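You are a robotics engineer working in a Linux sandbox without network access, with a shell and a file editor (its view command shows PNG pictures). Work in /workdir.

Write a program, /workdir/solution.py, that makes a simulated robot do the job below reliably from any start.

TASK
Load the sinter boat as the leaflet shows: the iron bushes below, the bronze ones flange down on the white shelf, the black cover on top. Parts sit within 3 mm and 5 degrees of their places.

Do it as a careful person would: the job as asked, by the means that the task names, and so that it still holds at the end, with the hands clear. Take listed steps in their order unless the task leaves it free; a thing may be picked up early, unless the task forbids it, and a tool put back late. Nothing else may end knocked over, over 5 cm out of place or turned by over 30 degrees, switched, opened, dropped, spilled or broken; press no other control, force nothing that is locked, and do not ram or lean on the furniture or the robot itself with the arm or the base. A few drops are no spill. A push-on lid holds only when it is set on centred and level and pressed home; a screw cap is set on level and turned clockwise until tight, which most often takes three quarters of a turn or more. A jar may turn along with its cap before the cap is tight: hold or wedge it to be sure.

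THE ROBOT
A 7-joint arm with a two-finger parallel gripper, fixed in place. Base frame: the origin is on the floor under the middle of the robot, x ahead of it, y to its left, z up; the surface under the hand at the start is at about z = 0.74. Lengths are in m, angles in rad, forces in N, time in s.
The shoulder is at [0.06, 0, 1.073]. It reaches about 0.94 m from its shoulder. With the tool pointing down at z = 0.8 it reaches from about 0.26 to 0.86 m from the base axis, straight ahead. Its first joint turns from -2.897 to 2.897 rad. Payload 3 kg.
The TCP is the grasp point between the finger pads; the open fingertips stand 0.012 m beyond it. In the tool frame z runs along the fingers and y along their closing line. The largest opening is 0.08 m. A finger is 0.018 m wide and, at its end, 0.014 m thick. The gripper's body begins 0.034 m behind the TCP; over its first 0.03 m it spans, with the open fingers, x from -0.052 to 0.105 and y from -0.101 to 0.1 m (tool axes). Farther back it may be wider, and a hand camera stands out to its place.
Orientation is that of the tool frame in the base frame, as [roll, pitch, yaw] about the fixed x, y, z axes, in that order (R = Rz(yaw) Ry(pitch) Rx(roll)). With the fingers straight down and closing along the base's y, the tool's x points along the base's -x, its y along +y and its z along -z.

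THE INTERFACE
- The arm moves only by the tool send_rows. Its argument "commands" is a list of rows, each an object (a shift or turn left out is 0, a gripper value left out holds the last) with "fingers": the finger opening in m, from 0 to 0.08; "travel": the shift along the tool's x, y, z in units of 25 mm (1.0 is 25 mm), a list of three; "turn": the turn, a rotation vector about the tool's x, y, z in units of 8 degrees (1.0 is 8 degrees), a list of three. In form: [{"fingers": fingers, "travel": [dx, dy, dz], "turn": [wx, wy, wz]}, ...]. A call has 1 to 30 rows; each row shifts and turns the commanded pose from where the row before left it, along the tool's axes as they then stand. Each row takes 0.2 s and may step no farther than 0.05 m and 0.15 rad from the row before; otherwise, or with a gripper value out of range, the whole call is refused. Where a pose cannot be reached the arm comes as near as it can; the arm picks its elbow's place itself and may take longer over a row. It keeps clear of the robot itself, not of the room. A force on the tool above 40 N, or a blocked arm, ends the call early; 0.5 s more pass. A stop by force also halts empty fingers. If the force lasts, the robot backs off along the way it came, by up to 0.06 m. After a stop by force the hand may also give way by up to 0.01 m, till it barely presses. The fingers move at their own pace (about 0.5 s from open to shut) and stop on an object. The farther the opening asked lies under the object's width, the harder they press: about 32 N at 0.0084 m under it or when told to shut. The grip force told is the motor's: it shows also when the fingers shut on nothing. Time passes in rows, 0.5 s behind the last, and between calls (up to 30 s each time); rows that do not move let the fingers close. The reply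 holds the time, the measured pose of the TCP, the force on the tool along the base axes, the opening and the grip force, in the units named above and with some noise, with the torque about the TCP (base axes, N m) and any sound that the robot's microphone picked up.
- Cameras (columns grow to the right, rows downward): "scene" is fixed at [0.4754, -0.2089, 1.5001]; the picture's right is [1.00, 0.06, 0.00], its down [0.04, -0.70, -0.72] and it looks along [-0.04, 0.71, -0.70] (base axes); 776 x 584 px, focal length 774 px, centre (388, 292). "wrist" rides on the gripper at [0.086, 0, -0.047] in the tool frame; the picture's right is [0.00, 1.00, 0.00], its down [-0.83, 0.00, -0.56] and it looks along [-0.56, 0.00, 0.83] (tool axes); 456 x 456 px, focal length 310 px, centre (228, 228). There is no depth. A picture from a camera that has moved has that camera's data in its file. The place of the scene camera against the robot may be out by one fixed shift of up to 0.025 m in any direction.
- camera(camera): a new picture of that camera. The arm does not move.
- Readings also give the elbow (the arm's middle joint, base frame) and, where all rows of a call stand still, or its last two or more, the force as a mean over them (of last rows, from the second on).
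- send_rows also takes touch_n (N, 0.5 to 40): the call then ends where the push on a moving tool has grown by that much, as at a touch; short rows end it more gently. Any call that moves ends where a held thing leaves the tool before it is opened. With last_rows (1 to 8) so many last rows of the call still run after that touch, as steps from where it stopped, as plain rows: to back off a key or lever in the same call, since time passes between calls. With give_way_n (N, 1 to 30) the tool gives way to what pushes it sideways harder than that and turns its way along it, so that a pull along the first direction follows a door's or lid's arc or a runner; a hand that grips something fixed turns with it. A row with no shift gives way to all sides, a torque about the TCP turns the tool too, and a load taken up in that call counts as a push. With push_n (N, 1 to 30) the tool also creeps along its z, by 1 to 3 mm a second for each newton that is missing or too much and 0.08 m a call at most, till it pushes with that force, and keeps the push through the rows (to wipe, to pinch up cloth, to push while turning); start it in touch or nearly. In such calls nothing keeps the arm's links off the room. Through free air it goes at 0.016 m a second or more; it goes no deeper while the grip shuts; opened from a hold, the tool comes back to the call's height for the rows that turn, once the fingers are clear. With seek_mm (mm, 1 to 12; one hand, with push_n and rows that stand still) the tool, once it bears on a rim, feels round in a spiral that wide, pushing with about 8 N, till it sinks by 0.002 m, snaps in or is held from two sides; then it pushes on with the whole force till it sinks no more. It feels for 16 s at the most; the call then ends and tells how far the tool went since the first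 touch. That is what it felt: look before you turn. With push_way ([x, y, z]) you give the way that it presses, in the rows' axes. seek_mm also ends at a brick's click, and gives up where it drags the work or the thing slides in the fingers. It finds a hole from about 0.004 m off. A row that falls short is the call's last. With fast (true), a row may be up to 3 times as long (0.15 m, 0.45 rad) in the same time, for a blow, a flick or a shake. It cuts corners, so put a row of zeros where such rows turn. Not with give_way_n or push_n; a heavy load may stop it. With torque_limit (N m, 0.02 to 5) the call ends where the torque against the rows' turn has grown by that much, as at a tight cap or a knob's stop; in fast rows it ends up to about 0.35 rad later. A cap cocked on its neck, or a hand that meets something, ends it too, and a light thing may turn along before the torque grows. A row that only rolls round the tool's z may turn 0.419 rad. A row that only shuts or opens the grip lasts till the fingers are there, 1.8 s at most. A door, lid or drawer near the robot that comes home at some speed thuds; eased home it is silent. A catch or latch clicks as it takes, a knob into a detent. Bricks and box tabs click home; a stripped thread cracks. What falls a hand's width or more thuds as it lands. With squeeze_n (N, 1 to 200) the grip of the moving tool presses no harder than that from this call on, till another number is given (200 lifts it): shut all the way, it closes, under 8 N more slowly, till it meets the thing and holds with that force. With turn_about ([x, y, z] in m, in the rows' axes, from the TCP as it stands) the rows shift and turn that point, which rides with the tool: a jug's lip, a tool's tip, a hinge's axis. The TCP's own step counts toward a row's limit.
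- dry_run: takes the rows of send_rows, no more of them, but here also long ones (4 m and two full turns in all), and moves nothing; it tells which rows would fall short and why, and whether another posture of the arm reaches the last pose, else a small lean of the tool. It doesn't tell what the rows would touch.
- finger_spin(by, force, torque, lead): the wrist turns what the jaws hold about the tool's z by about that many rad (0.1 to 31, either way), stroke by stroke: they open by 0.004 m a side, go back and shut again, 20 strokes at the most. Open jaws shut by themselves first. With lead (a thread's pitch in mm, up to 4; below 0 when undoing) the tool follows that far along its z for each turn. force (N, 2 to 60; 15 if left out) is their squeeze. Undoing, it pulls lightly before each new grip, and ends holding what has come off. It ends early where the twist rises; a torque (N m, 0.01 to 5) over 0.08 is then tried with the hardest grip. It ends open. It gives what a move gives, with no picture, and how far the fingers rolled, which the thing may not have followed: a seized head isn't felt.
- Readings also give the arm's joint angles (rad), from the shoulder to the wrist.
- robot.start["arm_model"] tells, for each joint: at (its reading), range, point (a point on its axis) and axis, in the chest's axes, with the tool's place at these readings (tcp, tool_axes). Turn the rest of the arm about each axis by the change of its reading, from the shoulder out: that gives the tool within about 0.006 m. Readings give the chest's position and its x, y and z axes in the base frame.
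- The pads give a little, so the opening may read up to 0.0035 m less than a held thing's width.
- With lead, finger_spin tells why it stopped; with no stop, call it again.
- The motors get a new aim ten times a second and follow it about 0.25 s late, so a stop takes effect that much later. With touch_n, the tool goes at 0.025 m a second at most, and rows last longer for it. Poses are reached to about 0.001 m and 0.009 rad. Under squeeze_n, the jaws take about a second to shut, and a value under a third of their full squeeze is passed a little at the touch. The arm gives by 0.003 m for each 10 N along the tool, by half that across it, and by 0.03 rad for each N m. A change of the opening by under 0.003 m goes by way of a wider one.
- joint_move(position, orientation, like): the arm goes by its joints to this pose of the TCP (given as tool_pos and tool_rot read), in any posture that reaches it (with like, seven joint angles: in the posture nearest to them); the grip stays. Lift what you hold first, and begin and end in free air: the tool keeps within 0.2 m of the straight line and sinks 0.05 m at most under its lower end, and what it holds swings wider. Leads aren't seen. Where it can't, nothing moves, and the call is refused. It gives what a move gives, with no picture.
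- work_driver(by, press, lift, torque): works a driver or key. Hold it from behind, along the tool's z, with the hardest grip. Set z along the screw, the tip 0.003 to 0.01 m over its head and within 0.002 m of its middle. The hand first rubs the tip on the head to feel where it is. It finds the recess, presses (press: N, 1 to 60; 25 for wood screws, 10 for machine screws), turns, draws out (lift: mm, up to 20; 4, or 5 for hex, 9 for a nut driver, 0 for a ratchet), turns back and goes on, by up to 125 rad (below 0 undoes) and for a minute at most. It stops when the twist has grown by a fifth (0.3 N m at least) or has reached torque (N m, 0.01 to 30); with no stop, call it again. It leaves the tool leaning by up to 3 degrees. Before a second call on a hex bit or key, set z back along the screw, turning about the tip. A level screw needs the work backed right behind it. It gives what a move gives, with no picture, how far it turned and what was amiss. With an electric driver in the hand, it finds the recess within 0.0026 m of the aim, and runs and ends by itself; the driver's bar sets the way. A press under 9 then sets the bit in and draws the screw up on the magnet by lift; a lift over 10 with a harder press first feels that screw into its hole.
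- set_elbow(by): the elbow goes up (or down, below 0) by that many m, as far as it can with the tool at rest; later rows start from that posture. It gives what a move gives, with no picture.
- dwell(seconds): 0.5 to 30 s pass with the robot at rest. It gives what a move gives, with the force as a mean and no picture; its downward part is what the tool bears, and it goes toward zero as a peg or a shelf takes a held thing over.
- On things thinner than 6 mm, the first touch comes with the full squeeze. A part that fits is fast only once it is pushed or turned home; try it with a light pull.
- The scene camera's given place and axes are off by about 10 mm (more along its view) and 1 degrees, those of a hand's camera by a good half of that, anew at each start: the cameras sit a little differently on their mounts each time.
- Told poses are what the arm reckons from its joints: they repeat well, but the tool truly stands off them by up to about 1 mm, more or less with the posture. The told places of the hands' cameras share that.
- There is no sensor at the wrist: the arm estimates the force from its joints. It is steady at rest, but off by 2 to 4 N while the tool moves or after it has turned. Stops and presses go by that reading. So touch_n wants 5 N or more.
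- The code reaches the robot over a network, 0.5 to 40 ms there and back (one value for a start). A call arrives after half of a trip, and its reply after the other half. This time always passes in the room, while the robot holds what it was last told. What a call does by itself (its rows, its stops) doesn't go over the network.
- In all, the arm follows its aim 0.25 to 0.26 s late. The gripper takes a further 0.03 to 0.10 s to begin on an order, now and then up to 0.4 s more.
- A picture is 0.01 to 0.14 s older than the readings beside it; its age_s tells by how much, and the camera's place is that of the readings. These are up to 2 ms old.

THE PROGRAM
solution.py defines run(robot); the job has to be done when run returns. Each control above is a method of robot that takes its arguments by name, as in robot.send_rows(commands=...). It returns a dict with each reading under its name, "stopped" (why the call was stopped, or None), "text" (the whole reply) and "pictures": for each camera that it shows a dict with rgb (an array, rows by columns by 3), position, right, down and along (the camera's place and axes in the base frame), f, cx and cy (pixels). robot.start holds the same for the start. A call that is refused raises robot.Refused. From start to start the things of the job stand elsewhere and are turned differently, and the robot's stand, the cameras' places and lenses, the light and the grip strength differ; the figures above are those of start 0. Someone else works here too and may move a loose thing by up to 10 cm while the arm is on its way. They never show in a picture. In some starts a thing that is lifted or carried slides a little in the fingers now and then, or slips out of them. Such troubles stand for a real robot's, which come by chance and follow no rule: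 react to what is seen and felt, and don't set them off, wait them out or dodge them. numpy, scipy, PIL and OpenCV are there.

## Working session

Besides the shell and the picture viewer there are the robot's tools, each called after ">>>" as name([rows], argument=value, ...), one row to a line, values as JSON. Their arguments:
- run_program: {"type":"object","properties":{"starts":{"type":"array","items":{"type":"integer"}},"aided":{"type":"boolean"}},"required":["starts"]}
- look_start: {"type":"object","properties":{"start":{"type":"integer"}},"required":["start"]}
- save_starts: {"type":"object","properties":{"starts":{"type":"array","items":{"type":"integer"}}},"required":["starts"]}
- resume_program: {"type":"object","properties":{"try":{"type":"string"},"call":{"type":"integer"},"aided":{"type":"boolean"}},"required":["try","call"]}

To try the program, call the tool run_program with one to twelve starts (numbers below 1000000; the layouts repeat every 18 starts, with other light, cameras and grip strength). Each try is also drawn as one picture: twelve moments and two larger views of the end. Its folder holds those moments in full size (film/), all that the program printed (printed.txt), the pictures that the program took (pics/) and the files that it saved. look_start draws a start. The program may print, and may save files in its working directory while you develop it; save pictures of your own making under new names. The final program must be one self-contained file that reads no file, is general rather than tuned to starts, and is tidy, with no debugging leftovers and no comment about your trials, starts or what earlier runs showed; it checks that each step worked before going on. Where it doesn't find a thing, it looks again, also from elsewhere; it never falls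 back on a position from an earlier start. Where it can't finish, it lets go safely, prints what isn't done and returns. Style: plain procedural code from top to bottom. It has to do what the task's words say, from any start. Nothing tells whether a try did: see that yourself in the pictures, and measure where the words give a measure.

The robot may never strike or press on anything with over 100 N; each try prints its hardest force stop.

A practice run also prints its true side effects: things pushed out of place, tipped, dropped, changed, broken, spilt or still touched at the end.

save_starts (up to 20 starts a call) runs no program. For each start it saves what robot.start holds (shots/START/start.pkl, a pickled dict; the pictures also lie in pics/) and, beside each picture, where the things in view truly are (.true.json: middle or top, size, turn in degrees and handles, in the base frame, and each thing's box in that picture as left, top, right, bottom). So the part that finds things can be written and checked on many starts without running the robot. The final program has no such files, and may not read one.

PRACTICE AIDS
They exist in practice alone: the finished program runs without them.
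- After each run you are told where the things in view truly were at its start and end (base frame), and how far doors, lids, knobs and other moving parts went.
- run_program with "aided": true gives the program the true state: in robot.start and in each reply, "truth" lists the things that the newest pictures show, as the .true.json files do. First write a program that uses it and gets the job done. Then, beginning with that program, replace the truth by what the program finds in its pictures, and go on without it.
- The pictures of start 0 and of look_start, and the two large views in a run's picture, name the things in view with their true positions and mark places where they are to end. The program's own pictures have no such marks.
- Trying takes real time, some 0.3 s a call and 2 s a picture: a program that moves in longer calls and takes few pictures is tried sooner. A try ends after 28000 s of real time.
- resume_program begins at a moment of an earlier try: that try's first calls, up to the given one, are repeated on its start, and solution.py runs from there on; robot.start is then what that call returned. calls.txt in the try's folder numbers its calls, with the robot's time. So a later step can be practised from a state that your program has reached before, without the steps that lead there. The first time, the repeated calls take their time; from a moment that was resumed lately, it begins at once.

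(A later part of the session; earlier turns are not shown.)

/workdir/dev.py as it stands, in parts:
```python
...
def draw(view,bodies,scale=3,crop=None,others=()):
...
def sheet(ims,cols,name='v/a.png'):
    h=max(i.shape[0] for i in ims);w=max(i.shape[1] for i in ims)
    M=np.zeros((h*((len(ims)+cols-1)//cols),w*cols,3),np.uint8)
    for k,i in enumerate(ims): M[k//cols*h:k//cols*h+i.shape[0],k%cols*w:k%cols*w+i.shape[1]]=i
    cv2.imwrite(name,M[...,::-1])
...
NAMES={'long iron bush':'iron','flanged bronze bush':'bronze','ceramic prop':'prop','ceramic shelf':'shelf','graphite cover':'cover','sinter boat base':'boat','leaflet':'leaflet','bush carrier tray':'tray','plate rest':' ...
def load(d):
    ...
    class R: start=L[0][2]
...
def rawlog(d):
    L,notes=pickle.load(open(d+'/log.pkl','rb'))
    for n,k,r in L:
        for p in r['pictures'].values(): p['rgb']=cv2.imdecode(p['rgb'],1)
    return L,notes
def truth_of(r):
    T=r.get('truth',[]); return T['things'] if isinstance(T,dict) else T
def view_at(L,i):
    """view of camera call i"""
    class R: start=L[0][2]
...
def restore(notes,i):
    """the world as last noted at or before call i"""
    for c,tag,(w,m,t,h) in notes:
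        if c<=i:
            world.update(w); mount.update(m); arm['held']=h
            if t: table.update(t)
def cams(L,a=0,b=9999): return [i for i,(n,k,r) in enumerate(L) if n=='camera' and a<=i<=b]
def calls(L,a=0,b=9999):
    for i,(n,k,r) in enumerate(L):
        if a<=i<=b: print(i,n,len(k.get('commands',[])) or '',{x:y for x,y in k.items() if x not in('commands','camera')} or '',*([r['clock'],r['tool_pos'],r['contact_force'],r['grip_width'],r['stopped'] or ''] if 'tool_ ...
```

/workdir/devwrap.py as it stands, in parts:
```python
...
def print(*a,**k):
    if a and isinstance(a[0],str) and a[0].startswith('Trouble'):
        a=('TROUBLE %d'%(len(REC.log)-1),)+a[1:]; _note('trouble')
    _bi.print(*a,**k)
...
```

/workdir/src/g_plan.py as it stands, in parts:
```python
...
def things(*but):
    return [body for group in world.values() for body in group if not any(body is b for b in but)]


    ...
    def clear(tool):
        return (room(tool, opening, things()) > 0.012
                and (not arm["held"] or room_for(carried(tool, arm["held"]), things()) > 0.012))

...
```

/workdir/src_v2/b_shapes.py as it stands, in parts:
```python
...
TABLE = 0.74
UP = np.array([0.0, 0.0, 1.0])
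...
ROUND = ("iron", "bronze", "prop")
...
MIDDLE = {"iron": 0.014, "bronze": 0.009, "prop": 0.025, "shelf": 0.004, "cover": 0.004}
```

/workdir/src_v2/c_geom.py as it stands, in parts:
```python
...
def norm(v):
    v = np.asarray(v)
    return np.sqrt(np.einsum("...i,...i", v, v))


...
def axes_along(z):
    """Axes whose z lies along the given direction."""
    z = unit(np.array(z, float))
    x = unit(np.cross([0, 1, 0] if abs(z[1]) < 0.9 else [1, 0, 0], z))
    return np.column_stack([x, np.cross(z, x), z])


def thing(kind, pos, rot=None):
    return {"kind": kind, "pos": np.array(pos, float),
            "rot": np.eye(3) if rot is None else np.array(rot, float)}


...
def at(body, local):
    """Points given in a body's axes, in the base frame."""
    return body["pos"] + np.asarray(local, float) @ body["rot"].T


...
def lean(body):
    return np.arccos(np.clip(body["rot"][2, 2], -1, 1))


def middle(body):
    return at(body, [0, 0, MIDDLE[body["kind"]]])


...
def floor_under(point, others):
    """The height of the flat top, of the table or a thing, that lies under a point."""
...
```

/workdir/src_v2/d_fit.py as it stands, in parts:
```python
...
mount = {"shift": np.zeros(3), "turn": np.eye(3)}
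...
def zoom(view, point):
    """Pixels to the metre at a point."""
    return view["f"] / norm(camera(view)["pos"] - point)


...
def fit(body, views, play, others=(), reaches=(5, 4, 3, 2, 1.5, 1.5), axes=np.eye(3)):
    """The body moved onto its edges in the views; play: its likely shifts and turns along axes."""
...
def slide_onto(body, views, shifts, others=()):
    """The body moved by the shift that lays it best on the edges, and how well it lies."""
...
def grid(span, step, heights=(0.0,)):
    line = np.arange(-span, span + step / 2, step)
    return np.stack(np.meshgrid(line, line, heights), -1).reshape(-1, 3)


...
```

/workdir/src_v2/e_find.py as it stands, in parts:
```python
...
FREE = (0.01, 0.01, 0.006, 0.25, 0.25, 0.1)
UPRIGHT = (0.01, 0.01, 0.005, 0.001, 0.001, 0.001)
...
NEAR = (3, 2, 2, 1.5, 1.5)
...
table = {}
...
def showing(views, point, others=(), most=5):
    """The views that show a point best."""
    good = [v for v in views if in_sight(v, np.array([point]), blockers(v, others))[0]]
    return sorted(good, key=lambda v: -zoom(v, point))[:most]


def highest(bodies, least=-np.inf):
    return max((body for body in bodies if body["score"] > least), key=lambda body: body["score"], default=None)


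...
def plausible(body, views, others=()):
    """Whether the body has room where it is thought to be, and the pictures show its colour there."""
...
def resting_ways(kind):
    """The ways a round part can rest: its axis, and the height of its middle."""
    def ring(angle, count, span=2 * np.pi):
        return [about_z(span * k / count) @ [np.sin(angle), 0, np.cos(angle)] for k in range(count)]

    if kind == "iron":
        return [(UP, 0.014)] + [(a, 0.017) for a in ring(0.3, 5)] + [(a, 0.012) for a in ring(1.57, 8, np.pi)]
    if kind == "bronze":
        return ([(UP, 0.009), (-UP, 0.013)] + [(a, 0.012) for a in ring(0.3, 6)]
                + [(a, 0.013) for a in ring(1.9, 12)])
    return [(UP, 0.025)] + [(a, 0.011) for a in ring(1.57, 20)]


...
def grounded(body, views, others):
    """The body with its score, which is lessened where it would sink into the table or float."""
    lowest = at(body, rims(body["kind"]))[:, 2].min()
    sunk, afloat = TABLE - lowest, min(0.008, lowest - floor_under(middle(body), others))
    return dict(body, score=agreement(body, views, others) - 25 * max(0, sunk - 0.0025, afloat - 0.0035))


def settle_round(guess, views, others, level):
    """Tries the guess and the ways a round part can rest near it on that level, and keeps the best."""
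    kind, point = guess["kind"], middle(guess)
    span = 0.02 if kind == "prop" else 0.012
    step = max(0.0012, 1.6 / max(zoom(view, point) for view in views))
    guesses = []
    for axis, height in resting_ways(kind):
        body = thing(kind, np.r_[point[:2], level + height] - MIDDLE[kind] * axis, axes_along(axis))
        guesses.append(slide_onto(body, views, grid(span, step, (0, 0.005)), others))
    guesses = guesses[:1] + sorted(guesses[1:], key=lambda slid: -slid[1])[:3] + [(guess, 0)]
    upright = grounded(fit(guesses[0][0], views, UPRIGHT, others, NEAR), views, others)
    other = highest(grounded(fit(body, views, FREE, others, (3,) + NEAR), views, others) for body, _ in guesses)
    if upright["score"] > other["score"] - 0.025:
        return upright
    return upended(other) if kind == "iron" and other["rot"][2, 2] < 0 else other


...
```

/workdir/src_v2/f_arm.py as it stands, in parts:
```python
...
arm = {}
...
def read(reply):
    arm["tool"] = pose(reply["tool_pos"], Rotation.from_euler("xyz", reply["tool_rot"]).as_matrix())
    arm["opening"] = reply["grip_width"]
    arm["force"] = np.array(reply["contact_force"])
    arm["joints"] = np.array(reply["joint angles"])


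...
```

```bash
cd /workdir && cat > t28.py <<'E'
exec(open('dev.py').read())
L,N=rawlog('runs/023_start186'); calls(L,70,75)
arm.clear()
L,N=rawlog('runs/023_start193'); view_at(L,36); restore(N,126)
ims=[]
for grp in (cams(L,112,121),cams(L,122,125),cams(L,297,300)):
    V=[view_at(L,i) for i in grp]; P=np.array([0.485,0.405,0.753])
    V=showing(V,P,most=4)
    t=time.time(); b=settle_round(thing('bronze',[0.485,0.405,0.74]),V,things(),TABLE)
    print(grp,b['score'],middle(b),b['rot'][:,2],plausible(b,V,things()),time.time()-t)
    ims+=[draw(v,[b],4,(P,140)) for v in V[:3]]
sheet(ims,4)
E
python3 t28.py
```

```text
70 send_rows 2  214.6 [0.7309, -0.0134, 0.7603] [-0.8, -0.8, 0.1] 0.019 
71 send_rows 30  222.1 [0.5583, -0.239, 0.8121] [0.7, 1.6, -1.0] 0.019 
72 send_rows 12  225.1 [0.4803, -0.2881, 0.7921] [-0.4, 2.0, -0.9] 0.019 
73 send_rows 17 {'touch_n': 6} 228.4 [0.4802, -0.288, 0.7631] [0.4, 0.1, 1.9] 0.019 stopped in row 14: the force on the tool changed by as much as was asked; the commanded pose now lies on the row's line, as far along as the tool got
74 send_rows 2  229.5 [0.4802, -0.288, 0.7631] [0.5, 0.3, 1.5] 0.0307 
75 send_rows 3  230.6 [0.4807, -0.2882, 0.8182] [-0.2, 0.2, 0.1] 0.0307 
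[114, 116, 121] 0.27512190520370294 [0.4846 0.4054 0.751 ] [-0.2033 -0.2419  0.9488] True 0.320237398147583
[123, 125] 0.23893660912368062 [0.4831 0.4062 0.7527] [-0.1447 -0.2303  0.9623] True 0.6318278312683105
[298, 300] 0.30965658338655627 [0.4852 0.4051 0.7483] [0.0234 0.0243 0.9994] True 0.5707733631134033
```

View /workdir/v/a.png

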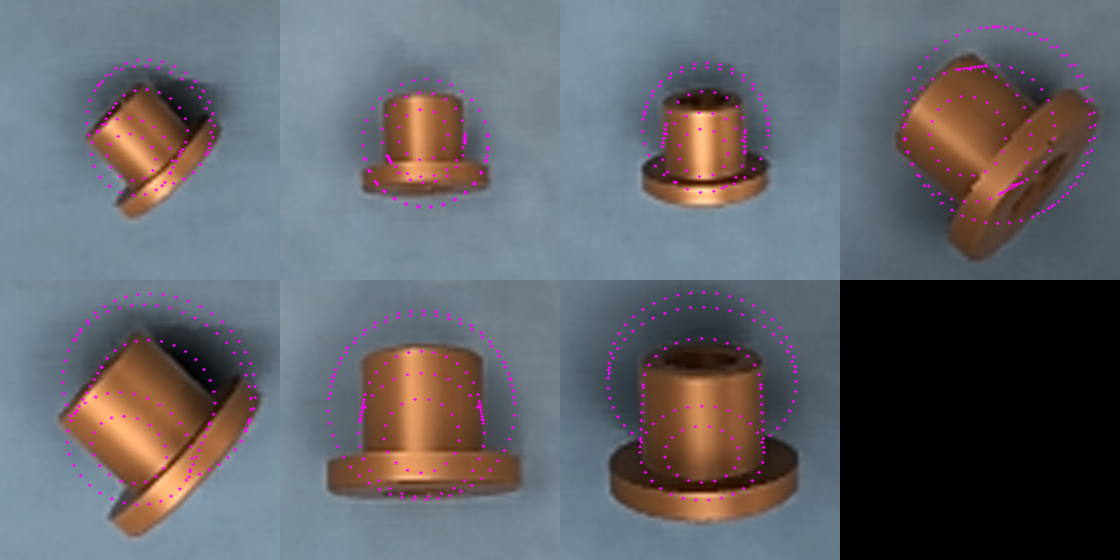

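```bash
cd /workdir && cat > t29.py <<'E'
# collects cases of parts that do not stand upright, with groups of views that show them
exec(open('dev.py').read())
cases=[]
for d in sys.argv[1:]:
    arm.clear(); L,N=rawlog(d)
    if not N: continue
    restore(N,9999); found=N[0][0]; last={}
    C=[i for i in cams(L) if 'wrist' in L[i][2]['pictures']]
    seen={}
    for i in C:
        for t in truth_of(L[i][2]):
            k=NAMES.get(t['name'])
            if k in ROUND and 0.74<t['centre'][2]<0.78 and (t['tilt']>40 and not(k=='iron' and t['tilt']>170)): seen.setdefault((k,tuple(t['centre']),t['tilt']),[]).append(i)
    for (k,c,tilt),I in seen.items():
        n=0
        for a in range(0,len(I)-1,3):
            G=I[a:a+3]
            if G[-1]-G[0]>12: continue
            restore(N,max(G[0],found)); V=[view_at(L,i) for i in G]
            oth=[b for b in things() if norm((b['pos']-c)[:2])>0.03 or b['kind'] not in ROUND]
            V=[v for v in showing(V,np.array(c)+0.012*UP,oth) if zoom(v,np.array(c))>750 and v['opening']>0.03]
            if len(V)>1 and n<3:
                n+=1; cases.append(dict(d=d,G=G,kind=k,c=np.array(c),tilt=tilt,V=[dict(v,rgb=v['rgb'].astype(np.uint8)) for v in V],oth=oth,mount=dict(mount),table={'colour':table['colour']}))
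print(len(cases)); pickle.dump(cases,open('lying.pkl','wb'))
E
python3 t29.py runs/023_start* runs/022_start154 runs/020_start{146,148,153,161} runs/019_start{115,116} runs/016_start{5,16,17}; ls -la lying.pkl
cat > t30.py <<'E'
exec(open('dev.py').read())
cases=pickle.load(open('lying.pkl','rb')); rng=np.random.default_rng(0); R={}; T=time.time()
for c in cases:
    mount.update(c['mount']); table.update(c['table'])
    for rep in range(2):
        g=np.r_[c['c'][:2]+rng.normal(0,0.003,2),TABLE]; lv=floor_under(c['c'],c['oth']); g[2]=lv
        b=settle_round(thing(c['kind'],g),c['V'],c['oth'],lv)
        h={'iron':.014,'prop':.03,'bronze':.011}[c['kind']]
        e=norm(at(b,[0,0,h])-c['c']); l=np.degrees(lean(b)); dl=abs(l-c['tilt']) if c['kind']!='iron' else min(abs(l-c['tilt']),abs(180-l-c['tilt']))
        ok=e<0.0035 and dl<10; R.setdefault(c['kind'],[]).append((ok,b['score']))
        if not ok and len(sys.argv)>1: print(c['d'][5:],c['G'],c['kind'],c['tilt'],'%.0f e%.1f s%.2f'%(l,e*1000,b['score']))
for k,v in R.items(): v=np.array(v); print(k,len(v),'ok %d'%v[:,0].sum(),'scores',np.quantile(v[v[:,0]>0,1],[0,0.1,0.5]).round(2))
print('%.2f s each'%((time.time()-T)/2/len(cases)))
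E
python3 t30.py v | tail -30
```

```text
54
-rw-r--r-- 1 agent agent 525670867 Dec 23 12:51 lying.pkl
023_start193 [56, 58, 60] bronze 109 11 e3.7 s0.24
023_start193 [56, 58, 60] bronze 109 14 e3.8 s0.23
023_start193 [68, 70] bronze 109 111 e3.7 s0.66
023_start193 [68, 70] bronze 109 111 e3.7 s0.65
023_start193 [114, 116, 121] bronze 110 19 e3.1 s0.31
023_start193 [114, 116, 121] bronze 110 19 e1.4 s0.29
023_start193 [123, 125, 127] bronze 110 16 e3.3 s0.24
023_start193 [123, 125, 127] bronze 110 15 e3.8 s0.24
023_start194 [211, 213, 218] bronze 110 115 e5.0 s0.77
023_start194 [211, 213, 218] bronze 110 114 e5.0 s0.76
023_start194 [289, 291, 293] bronze 110 15 e2.5 s0.27
023_start194 [322, 324, 326] bronze 109 111 e3.8 s0.68
023_start194 [322, 324, 326] bronze 109 111 e3.8 s0.68
022_start154 [2, 4, 6] prop 90 90 e16.2 s0.64
022_start154 [2, 4, 6] prop 90 90 e16.2 s0.63
022_start154 [8, 18, 20] prop 90 89 e16.4 s0.63
022_start154 [8, 18, 20] prop 90 89 e16.4 s0.63
022_start154 [54, 56, 58] prop 90 90 e16.4 s0.62
022_start154 [54, 56, 58] prop 90 90 e16.4 s0.62
019_start116 [2, 4, 6] iron 80 89 e5.2 s0.35
019_start116 [2, 4, 6] iron 80 89 e4.9 s0.34
019_start116 [20, 22, 24] iron 80 84 e12.5 s0.52
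bronze 42 ok 29 scores [0.28 0.32 0.58]
prop 32 ok 26 scores [0.49 0.56 0.64]
iron 34 ok 31 scores [0.39 0.42 0.53]
0.51 s each
```

```bash
cd /workdir && python3 - <<'E'
def sub(s,a,b):
    assert s.count(a)==1,(s.count(a),a); return s.replace(a,b)
s=open('t30.py').read()
s=sub(s,"    for rep in range(2):","    c['oth']=[b for b in c['oth'] if b['kind'] not in ROUND or norm(middle(b)-c['c'])>0.018]\n    for rep in range(2):")
s=sub(s,"e<0.0035","e<0.0056")
open('t30.py','w').write(s)
E
python3 t30.py v | tail -22
python3 - <<'E'
def sub(s,a,b):
    assert s.count(a)==1,(s.count(a),a); return s.replace(a,b)
s=open('/workdir/src/e_find.py').read()
s=sub(s,'ring(1.57, 8, np.pi)','ring(1.57, 12, np.pi)')
s=sub(s,'[(a, 0.013) for a in ring(1.9, 12)]','[(a, 0.0125) for a in ring(1.91, 30)]')
s=sub(s,'ring(1.57, 20)','ring(1.57, 36)')
a=s.index('    guesses = []\n    for axis, height in resting_ways'); b=s.index('    if upright["score"] > other["score"] - 0.025')
s=s[:a]+'''
    def slid(axis, height):
        body = thing(kind, np.r_[point[:2], level + height] - MIDDLE[kind] * axis, axes_along(axis))
        return slide_onto(body, views, grid(span, step, (0, 0.005)), others)

    def freed(body):
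        return grounded(fit(body, views, FREE, others, (3,) + NEAR), views, others)

    ways = resting_ways(kind)
    standing = slid(*ways[0])[0]
    upright = grounded(fit(standing, views, UPRIGHT, others, NEAR), views, others)
    other = highest(map(freed, [standing, guess]))
    if other["score"] < 0.75:
        likeliest = sorted((slid(*way) for way in ways[1:]), key=lambda option: -option[1])[:6]
        other = highest([other] + [freed(body) for body, _ in likeliest])
'''+s[b:]
open('/workdir/src/e_find.py','w').write(s)
E
python3 t30.py v | tail -22
```

```text
023_start193 [56, 58, 60] bronze 109 11 e3.7 s0.24
023_start193 [56, 58, 60] bronze 109 14 e3.8 s0.23
023_start193 [114, 116, 121] bronze 110 19 e3.1 s0.31
023_start193 [114, 116, 121] bronze 110 19 e1.4 s0.29
023_start193 [123, 125, 127] bronze 110 16 e3.3 s0.24
023_start193 [123, 125, 127] bronze 110 15 e3.8 s0.24
023_start194 [289, 291, 293] bronze 110 15 e2.5 s0.27
022_start154 [2, 4, 6] prop 90 90 e16.2 s0.64
022_start154 [2, 4, 6] prop 90 90 e16.2 s0.63
022_start154 [8, 18, 20] prop 90 89 e16.4 s0.63
022_start154 [8, 18, 20] prop 90 89 e16.4 s0.63
022_start154 [54, 56, 58] prop 90 90 e16.4 s0.62
022_start154 [54, 56, 58] prop 90 90 e16.4 s0.62
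019_start116 [20, 22, 24] iron 80 84 e12.5 s0.52
bronze 42 ok 35 scores [0.28 0.35 0.64]
prop 32 ok 26 scores [0.57 0.61 0.66]
iron 34 ok 33 scores [0.34 0.41 0.51]
0.52 s each
022_start154 [2, 4, 6] prop 90 90 e16.2 s0.64
022_start154 [2, 4, 6] prop 90 90 e16.2 s0.64
022_start154 [8, 18, 20] prop 90 89 e16.4 s0.63
022_start154 [8, 18, 20] prop 90 89 e16.4 s0.63
022_start154 [54, 56, 58] prop 90 90 e16.3 s0.62
022_start154 [54, 56, 58] prop 90 90 e16.4 s0.62
019_start116 [2, 4, 6] iron 80 90 e7.9 s0.37
019_start116 [2, 4, 6] iron 80 89 e8.1 s0.37
019_start116 [20, 22, 24] iron 80 84 e12.5 s0.52
019_start116 [20, 22, 24] iron 80 84 e12.5 s0.52
bronze 42 ok 42 scores [0.43 0.5  0.62]
prop 32 ok 26 scores [0.57 0.61 0.67]
iron 34 ok 30 scores [0.42 0.43 0.55]
0.90 s each
```

```bash
cd /workdir && ls && wc -l src/*.py && cat build.sh && cat src/a_head.py src/b_shapes.py
```

```text
__pycache__
brief.py
build.sh
dev.py
devwrap.py
events.py
lying.pkl
mkresume.py
p_flip.py
p_go.py
p_seek.py
p_stress.py
p_tip.py
par.sh
pics
probe.py
runs
shots
slips.py
solution.py
src
src_v1
src_v2
start0
t1.py
t10.py
t11.py
t12.py
t13.py
t14.py
t15.py
t16.py
t17.py
t18.py
t19.py
t2.py
t20.py
t21.py
t22.py
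t23.py
t24.py
t25.py
t26.py
t27.py
t28.py
t29.py
t3.py
t30.py
t4.py
t5.py
t6.py
t7.py
t8.py
t9.py
v
   13 src/a_head.py
   49 src/b_shapes.py
  162 src/c_geom.py
  235 src/d_fit.py
  288 src/e_find.py
  188 src/f_arm.py
  293 src/g_plan.py
  201 src/h_look.py
  366 src/i_job.py
 1795 total
#!/bin/bash
# usage: build.sh final | dev | probe file
cd /workdir
case $1 in
 final) cat src/[a-z]_*.py > solution.py;;
 dev) cat src/[a-z]_*.py devwrap.py > solution.py;;
 probe) cat src/[a-z]_*.py $2 devwrap.py > solution.py;;
esac
python3 -m py_compile solution.py
"""Load the sinter boat: iron bushes, props, shelf, bronze bushes, props, cover.

Every thing is a dict with its kind, the middle of its foot (pos) and its axes (rot).
Things are found by colour in the hand camera's pictures and measured by fitting the
edges of their known shapes. Grasps are chosen with a model of the hand and the arm.
"""
import functools

import cv2
import numpy as np
from scipy.optimize import least_squares
from scipy.spatial.transform import Rotation

# ---------------------------------------------------------------- shapes (m)

TABLE = 0.74
UP = np.array([0.0, 0.0, 1.0])
PITCH = 0.046
END = 0.088
BASE_TOP = 0.016
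PLATE = 0.008
SHOULDER = 0.044
SHELF_TOP = BASE_TOP + SHOULDER + PLATE

# rods: x, y, bottom, top, radius;  blocks: x, y, bottom, top, half length, half width;
# rings (mouths of holes): x, y, z, radius, and the way they face along z.
# Rods and blocks end where their chamfers begin, for that is where their edges show.
SHAPES = {
    "iron": {
        "rods": [(0, 0, 0.0008, 0.0272, 0.012)],
        "rings": [(0, 0, 0.0272, 0.006, 1), (0, 0, 0.0008, 0.006, -1)]},
    "bronze": {
        "rods": [(0, 0, 0, 0.004, 0.016), (0, 0, 0.004, 0.0212, 0.010)],
        "rings": [(0, 0, 0.0212, 0.006, 1), (0, 0, 0.0008, 0.006, -1)]},
    "prop": {
        "rods": [(0, 0, 0, 0.0435, 0.011), (0, 0, 0.0435, 0.059, 0.005)],
        "rings": [(0, 0, 0, 0.006, -1)]},
    "shelf": {
        "blocks": [(0, 0, 0, PLATE, 0.105, 0.027)],
        "rods": [(x, 0, PLATE, 0.0185, 0.0053) for x in (-PITCH, 0, PITCH)],
        "rings": [(x, 0, PLATE, 0.0057, 1) for x in (-END, END)]},
    "cover": {
        "blocks": [(0, 0, 0, PLATE, 0.105, 0.027)],
        "rings": [(x, 0, PLATE, 0.0057, 1) for x in (-END, END)]},
    "boat": {
        "blocks": [(0, 0, 0, 0.0154, 0.105, 0.045)],
        "rods": [(x, 0, 0.0154, 0.0301, 0.0054) for x in (-PITCH, 0, PITCH)]
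        + [(x, 0, 0.0154, 0.0242, 0.005) for x in (-END, END)]},
    "fixture": {"blocks": [(0, 0, 0, 0.004, 0.125, 0.065)]
                + [(x, y, 0.004, 0.012, 0.019, 0.014) for x in (-0.095, 0.095) for y in (-0.04, 0.04)]},
    "tray": {"blocks": [(0, 0, 0, 0.006, 0.085, 0.1225)]},
    "rest": {"blocks": [(x, 0, 0, 0.014, 0.006, 0.075) for x in (-0.055, 0.055)]
             + [(0, 0, 0, 0.005, 0.049, 0.01)]},
    "leaflet": {"blocks": [(0, 0.15, -0.13, 0, 0.21, 0.15)]},
}
LEAFLET_SLOPE = np.radians(62)
ROUND = ("iron", "bronze", "prop")
FLAT = ("shelf", "cover")
COUNT = {"shelf": 1, "cover": 1, "tray": 1, "rest": 1, "prop": 4, "bronze": 3, "iron": 3}
# height of each part's middle over its foot
MIDDLE = {"iron": 0.014, "bronze": 0.009, "prop": 0.025, "shelf": 0.004, "cover": 0.004}
```

```bash
cd /workdir && cat src/i_job.py
```

```text
# ---------------------------------------------------------------- the job

# kind, place along the boat, height of its foot over the boat's, and length of the peg that it goes over
STEPS = ([("iron", x, BASE_TOP, 0.016) for x in (0, -PITCH, PITCH)]
         + [("prop", x, BASE_TOP, 0.010) for x in (-END, END)]
         + [("shelf", 0, BASE_TOP + SHOULDER, 0.016)]
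         + [("bronze", x, SHELF_TOP, 0.012) for x in (0, -PITCH, PITCH)]
         + [("prop", x, SHELF_TOP, 0.008) for x in (-END, END)]
         + [("cover", 0, SHELF_TOP + SHOULDER, 0.016)])
HOVER = 0.055
PATIENCE = 24  # attempts in a row that may pass without the load growing


def place_of(step):
    boat = world["fixed"][0]
    return thing(step[0], at(boat, [step[1], 0, step[2]]), boat["rot"])


def steps_left():
    return [step for step in STEPS if not any(body["step"] == step for body in world["loaded"])]


def sits_at(body, place):
    off = body["pos"] - place["pos"]
    return (body["kind"] == place["kind"] and norm(off[:2]) < 0.0035 and abs(off[2]) < 0.0025
            and lean(body) < (0.08 if body["kind"] in ROUND else 0.025))


def bearers(place):
    """The things whose pegs or spigots the part at this place goes over."""
    if place["pos"][2] < TABLE + 0.03:
        return world["fixed"][:1]
    if place["kind"] == "bronze":
        return [body for body in world["loaded"] if body["kind"] == "shelf"]
    return [body for body in world["loaded"] if body["kind"] == "prop"
            and 0.03 < (place["pos"] - body["pos"])[2] < 0.06
            and (place["kind"] in FLAT or norm((place["pos"] - body["pos"])[:2]) < 0.02)]


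def centred(point, place):
    """A peg's middle, drawn toward the place by a part of the play, so that the stack stays plumb."""
    point = np.r_[point[:2], place["pos"][2]]
    off = place["pos"] - point
    return point + 0.5 * off / max(1, norm(off) / 0.0014)


def sight_peg(step):
    """Where the foot of the held bush or prop belongs, from its peg as it is now seen."""
    place, hover = place_of(step), arm["aim"]
    bearer = bearers(place)[0]
    seen = refit(bearer, check_grip(), things(bearer))
    if seen["score"] < 0.4:
        straight(shifted(hover, -0.025 * unit(hover["rot"][:, 0] * [1, 1, 0])))
        seen = highest([seen, refit(bearer, check_grip(), things(bearer))])
        straight(hover)
    if seen["score"] < 0.3:
        raise Trouble("the peg is not to be seen")
    way = seen["rot"][:, 0] * np.sign(seen["rot"][:, 0] @ place["rot"][:, 0])
    return centred(seen["pos"] + (0 if bearer["kind"] == "prop" else step[1]) * way, place)


def sight_spigots(step):
    """The place of a plate, from its two spigots, each seen from above."""
    place = place_of(step)
    rot = place["rot"] @ about_z(np.pi) @ DOWN
    ends = []
    for prop in sorted(bearers(place), key=lambda prop: prop["pos"] @ rot[:, 0]):
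        go(pose(prop["pos"] + (SHOULDER + 0.07) * UP - 0.05 * rot[:, 0], rot), 0.08)
        seen = refit(prop, snap(), things(prop))
        if seen["score"] < 0.3:
            raise Trouble("a spigot is not to be seen")
        ends.append(seen["pos"])
    return thing(step[0], centred(np.mean(ends, 0), place), about_z(heading(ends[1] - ends[0])))


def loose_parts(*kinds):
    return [body for body in world["loose"] if body["kind"] in kinds]


def choose(kind, place):
    """The part of that kind that is easiest to take, and a way to take it."""
    for shift in (0.15, -0.15, 0.0):
        if not loose_parts(kind):
            search_everywhere(shift)
    if not loose_parts(kind):
        raise Hopeless("no %s was found" % kind)
    options = [(part, plan_grasp(part, place)) for part in loose_parts(kind)]
    return min(options, key=lambda option: (option[1]["cost"] if option[1] else 99) - option[0]["score"])


def strays():
    """The loose parts that lie on the boat or are hemmed in, the highest first."""
    boat = world["fixed"][0]
    found = [part for part in loose_parts(*MIDDLE) if part.get("hemmed")
             or (np.abs(within(boat, at(part, rims(part["kind"])))[:, :2]) < [0.105, 0.04]).all(1).any()]
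    return sorted(found, key=lambda part: -middle(part)[2])


def count_the_seated():
    """Counts as loaded the loose parts that sit at a place still to be filled."""
    for step in steps_left():
        place = place_of(step)
        for part in [part for part in loose_parts(step[0]) if sits_at(part, place)][:1]:
            forget(part)
            world["loaded"].append(dict(part, pos=np.r_[part["pos"][:2], place["pos"][2]], step=step))


def remeasure(part, views):
    """Brings the part's pose up to date; tells how far it lies from what was thought."""
    found = measure(part, views)
    if not found:
        forget(part)
        ghosts.append(middle(part))
        raise Trouble("the %s is not where it was" % part["kind"])
    others = things(part)
    level = floor_under(middle(found), others)
    if lean(found) < 0.02 and abs(found["pos"][2] - level) < 0.003:
        found = thing(found["kind"], np.r_[found["pos"][:2], level], about_z(heading(found["rot"][:, 0])))
        found = refit(found, views[-1], others)
    off = norm(middle(found) - middle(part))
    part.update(found)
    return off


def approach(part, plan, place):
    """Measures the part closely and brings the hand over it; tells how to take it, or None."""
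    arm["site"] = part["pos"]
    spin = to_polar(plan["tool"])[3] if plan else np.pi
    views = [look_at(middle(part), 0.2 if part["kind"] in ROUND else 0.25, spin, fingers=0.08)]
    seen = refit(part, views[0], things(part), 0.006)
    if plan and seen["score"] > 0.5 and lean(part) < 0.03:
        part.update(seen)
    else:
        views.append(look_at(middle(part), 0.2, spin, views))
        remeasure(part, views)
    sure = False
    for _ in range(4):
        plan = plan_grasp(part, place)
        if not plan:
            return None
        go(shifted(plan["tool"], HOVER * UP), plan["opening"])
        if sure:
            return plan
        views.append(snap())
        sure = remeasure(part, views) < 0.004
    raise Trouble("the pictures of the %s do not agree" % part["kind"])


def holding():
    return bool(arm["held"]) and arm["opening"] > 0.012


def take(part, plan):
    """Lowers the open hand over the part, shuts it, and draws the part out from under any plate."""
    if feel(plan["tool"]) > 0.003:
        raise Trouble("the hand touched something on its way down")
    grip = grip_on(arm["tool"], carried(plan["tool"], plan["grip"]))
    set_fingers(0.0)
    if not -0.005 < arm["opening"] - plan["width"] < 0.003:
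        ghosts.append(middle(part))
        raise Trouble("the fingers did not shut on the %s" % part["kind"])
    forget(part)
    grip["pos"][1] = plan["grip"]["pos"][1]
    arm["held"] = dict(plan["grip"], pos=grip["pos"])
    if plan["aside"].any():
        straight(shifted(arm["aim"], plan["aside"]), 0.01)


def check_grip():
    """Looks at the held part and takes account of where it sits in the fingers; gives the view."""
    view = snap()
    tool, views = view["tool"], [dict(view, margin=0.0005)]
    part = carried(tool, arm["held"])
    slid = slide_onto(part, views, np.outer(np.arange(-0.012, 0, 0.0004), UP))[0]
    from_the_side = norm(unit(camera(view)["pos"] - middle(part))[:2]) > 0.45
    if from_the_side and agreement(slid, views) > agreement(part, views) + 0.1:
        part = slid
    if part["kind"] in FLAT:
        part = fit(part, views, (0.002, 0.0001, 0.002, 0.001, 0.1, 0.001), (), WIDE, tool["rot"])
    arm["held"] = grip_on(tool, part)
    return dict(view, held=part)


def let_go():
    """Opens the fingers a little and lifts the hand clear."""
    arm["held"] = None
    set_fingers(min(0.08, arm["opening"] + 0.01))
    rise(HOVER)


def set_down():
    """Stands the held part on a free spot of the table, from where it can be taken anew."""
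    tool = plan_set_down(arm["held"], round(arm["opening"] + 0.01, 3))
    go(shifted(tool, 0.03 * UP))
    arm["site"] = tool["pos"]
    feel(shifted(tool, -0.012 * UP), 6)
    if not holding():
        raise Trouble("the part has slipped out")
    part = carried(arm["tool"], arm["held"])
    if lean(part) < 0.5:
        part = thing(part["kind"], np.r_[part["pos"][:2], TABLE], about_z(heading(part["rot"][:, 0])))
    world["loose"].append(dict(part, score=1.0))
    let_go()


def lower_over_peg(place, peg):
    """Lowers the held part to its seat; where it meets the peg's top, lifts it and tries round about."""
    tool = tool_for(arm["held"], place)
    straight(shifted(tool, (peg + 0.009) * UP))
    for k in range(7):
        trial = shifted(tool, about_z(k * 2 * np.pi / 3 + k // 4 * np.pi / 3) @ [0.0024 if k else 0, 0, 0])
        straight(shifted(trial, (peg + 0.005) * UP))
        feel(shifted(trial, -0.006 * UP))
        if 0.002 < (arm["tool"]["pos"] - tool["pos"])[2] < peg - 0.002:
            feel(shifted(trial, -0.002 * UP), 14)
        if not holding():
            raise Trouble("the part has slipped out")
        if (arm["tool"]["pos"] - tool["pos"])[2] < min(0.006, peg - 0.0035):
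            return
        straight(shifted(trial, (peg + 0.005) * UP))
    raise Trouble("the %s does not go over its peg" % place["kind"])


def check_seat(step, place):
    """Sees that the part just let go sits at its place, and counts it as loaded."""
    views = [snap()]
    seen = refit(place, views[0], things())
    proof = seen
    if step[0] in FLAT:
        views.append(look_at(middle(place), 0.25, unlike=views, fingers=0.08))
        proof = best_of([fit(seen, views, FREE, things(), WIDE)], views, things())
    if proof["score"] < 0.4 or not sits_at(proof, place):
        raise Trouble("the %s does not sit at its place" % step[0])
    world["loaded"].append(dict(seen, step=step))


def seat(step, place):
    """Carries the held part to its place, sets it over its peg and lets go."""
    kind, _, _, peg = step
    plan = plan_place(arm["held"], place, round(arm["opening"] + 0.01, 3))
    if not plan:
        return set_down()
    arm["site"] = place["pos"]
    place = carried(plan[1], arm["held"])
    go(shifted(plan[1], (peg + 0.025) * UP))
    if kind in ROUND:
        place["pos"] = sight_peg(step)
    else:
        check_grip()
    lower_over_peg(place, peg)
    let_go()
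    check_seat(step, place)


def put_aside(part):
    """Moves a part to a free spot of the table; tells whether there was a way to take it."""
    plan = approach(part, plan_grasp(part), None)
    if plan:
        take(part, plan)
        set_down()
    return bool(plan)


def make_room(part):
    """Clears the way to a part that cannot be taken: moves a neighbour, or else the top of the stack."""
    neighbours = [other for other in loose_parts(*MIDDLE) if other is not part and gap(other, middle(part)) < 0.07]
    neighbours.sort(key=lambda other: gap(other, middle(part)))
    stack = sorted(world["loaded"], key=lambda body: STEPS.index(body["step"]))
    part["hemmed"] = bool(plan_grasp(part, None, neighbours + stack))
    if not part["hemmed"] or not any(map(put_aside, neighbours + stack[-1:])):
        raise Trouble("there is no way to take the %s" % part["kind"])


def bushes_sit(place):
    """Whether the bushes that the plate at this place will cover are seen on their pegs."""
    view = look_at(place["pos"] - 0.02 * UP, 0.22, EASY_SPIN, fingers=0.08)
    seen = [(refit(part, view, things(part)), place_of(part["step"]))
            for part in world["loaded"] if part["kind"] in ("iron", "bronze") and not covered(part)]
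    return all(part["score"] > 0.4 and sits_at(part, peg) for part, peg in seen)


def load(step):
    """One attempt at a step; whatever lies astray is cleared away first."""
    place, astray = place_of(step), strays()
    arm["site"] = place["pos"]
    if step[0] in FLAT and not astray:
        if not bushes_sit(place):
            search(place["pos"])
            count_the_seated()
            if steps_left()[0] != step or strays():
                return
        place = sight_spigots(step)
    if astray:
        part = astray[0]
        place = place if len(astray) == 1 and part["kind"] == step[0] and step[0] in ROUND else None
        plan = plan_grasp(part, place)
    else:
        part, plan = choose(step[0], place)
    plan = approach(part, plan, place)
    if not plan:
        return make_room(part)
    take(part, plan)
    if plan["direct"]:
        seat(step, place)
    else:
        set_down()


def recover():
    """Puts down what is still held, lifts the hand clear and finds out where the parts now are."""
    site = arm["tool"]["pos"] if arm["held"] and not holding() else arm["site"]
    if holding():
        rise(0.025)
        set_down()
    else:
        let_go()
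    search(site)
    if any(map(missing, MIDDLE)):
        search(world["fixed"][0]["pos"])
    if any(map(missing, MIDDLE)):
        search_everywhere(0.0)
    count_the_seated()


def load_the_boat():
    """Does the steps in their order; after a trouble, looks at what has happened and goes on from there."""
    troubled, fewest, attempts = False, len(STEPS), 0
    while steps_left() and attempts < PATIENCE:
        attempts += 1
        try:
            if troubled:
                recover()
                troubled = False
            else:
                load(steps_left()[0])
        except Trouble as trouble:
            print("Trouble:", trouble)
            troubled = True
        if len(steps_left()) < fewest:
            fewest, attempts = len(steps_left()), 0


def withdraw():
    """Sets down whatever is still held, right where it is, and lifts the open hand clear."""
    try:
        if holding():
            feel(shifted(arm["tool"], (TABLE - arm["tool"]["pos"][2]) * UP))
            let_go()
        go(arm["home"], 0.08)
    except Trouble as trouble:
        print("The hand stays where it is:", trouble)


def run(robot):
    connect(robot)
    try:
        find_the_work()
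        load_the_boat()
    except Hopeless as reason:
        print("Giving up:", reason)
    withdraw()
    if steps_left():
        print("Not done:", ", ".join(step[0] for step in steps_left()))
    else:
        print("Done: all twelve parts were seen at their places.")
```

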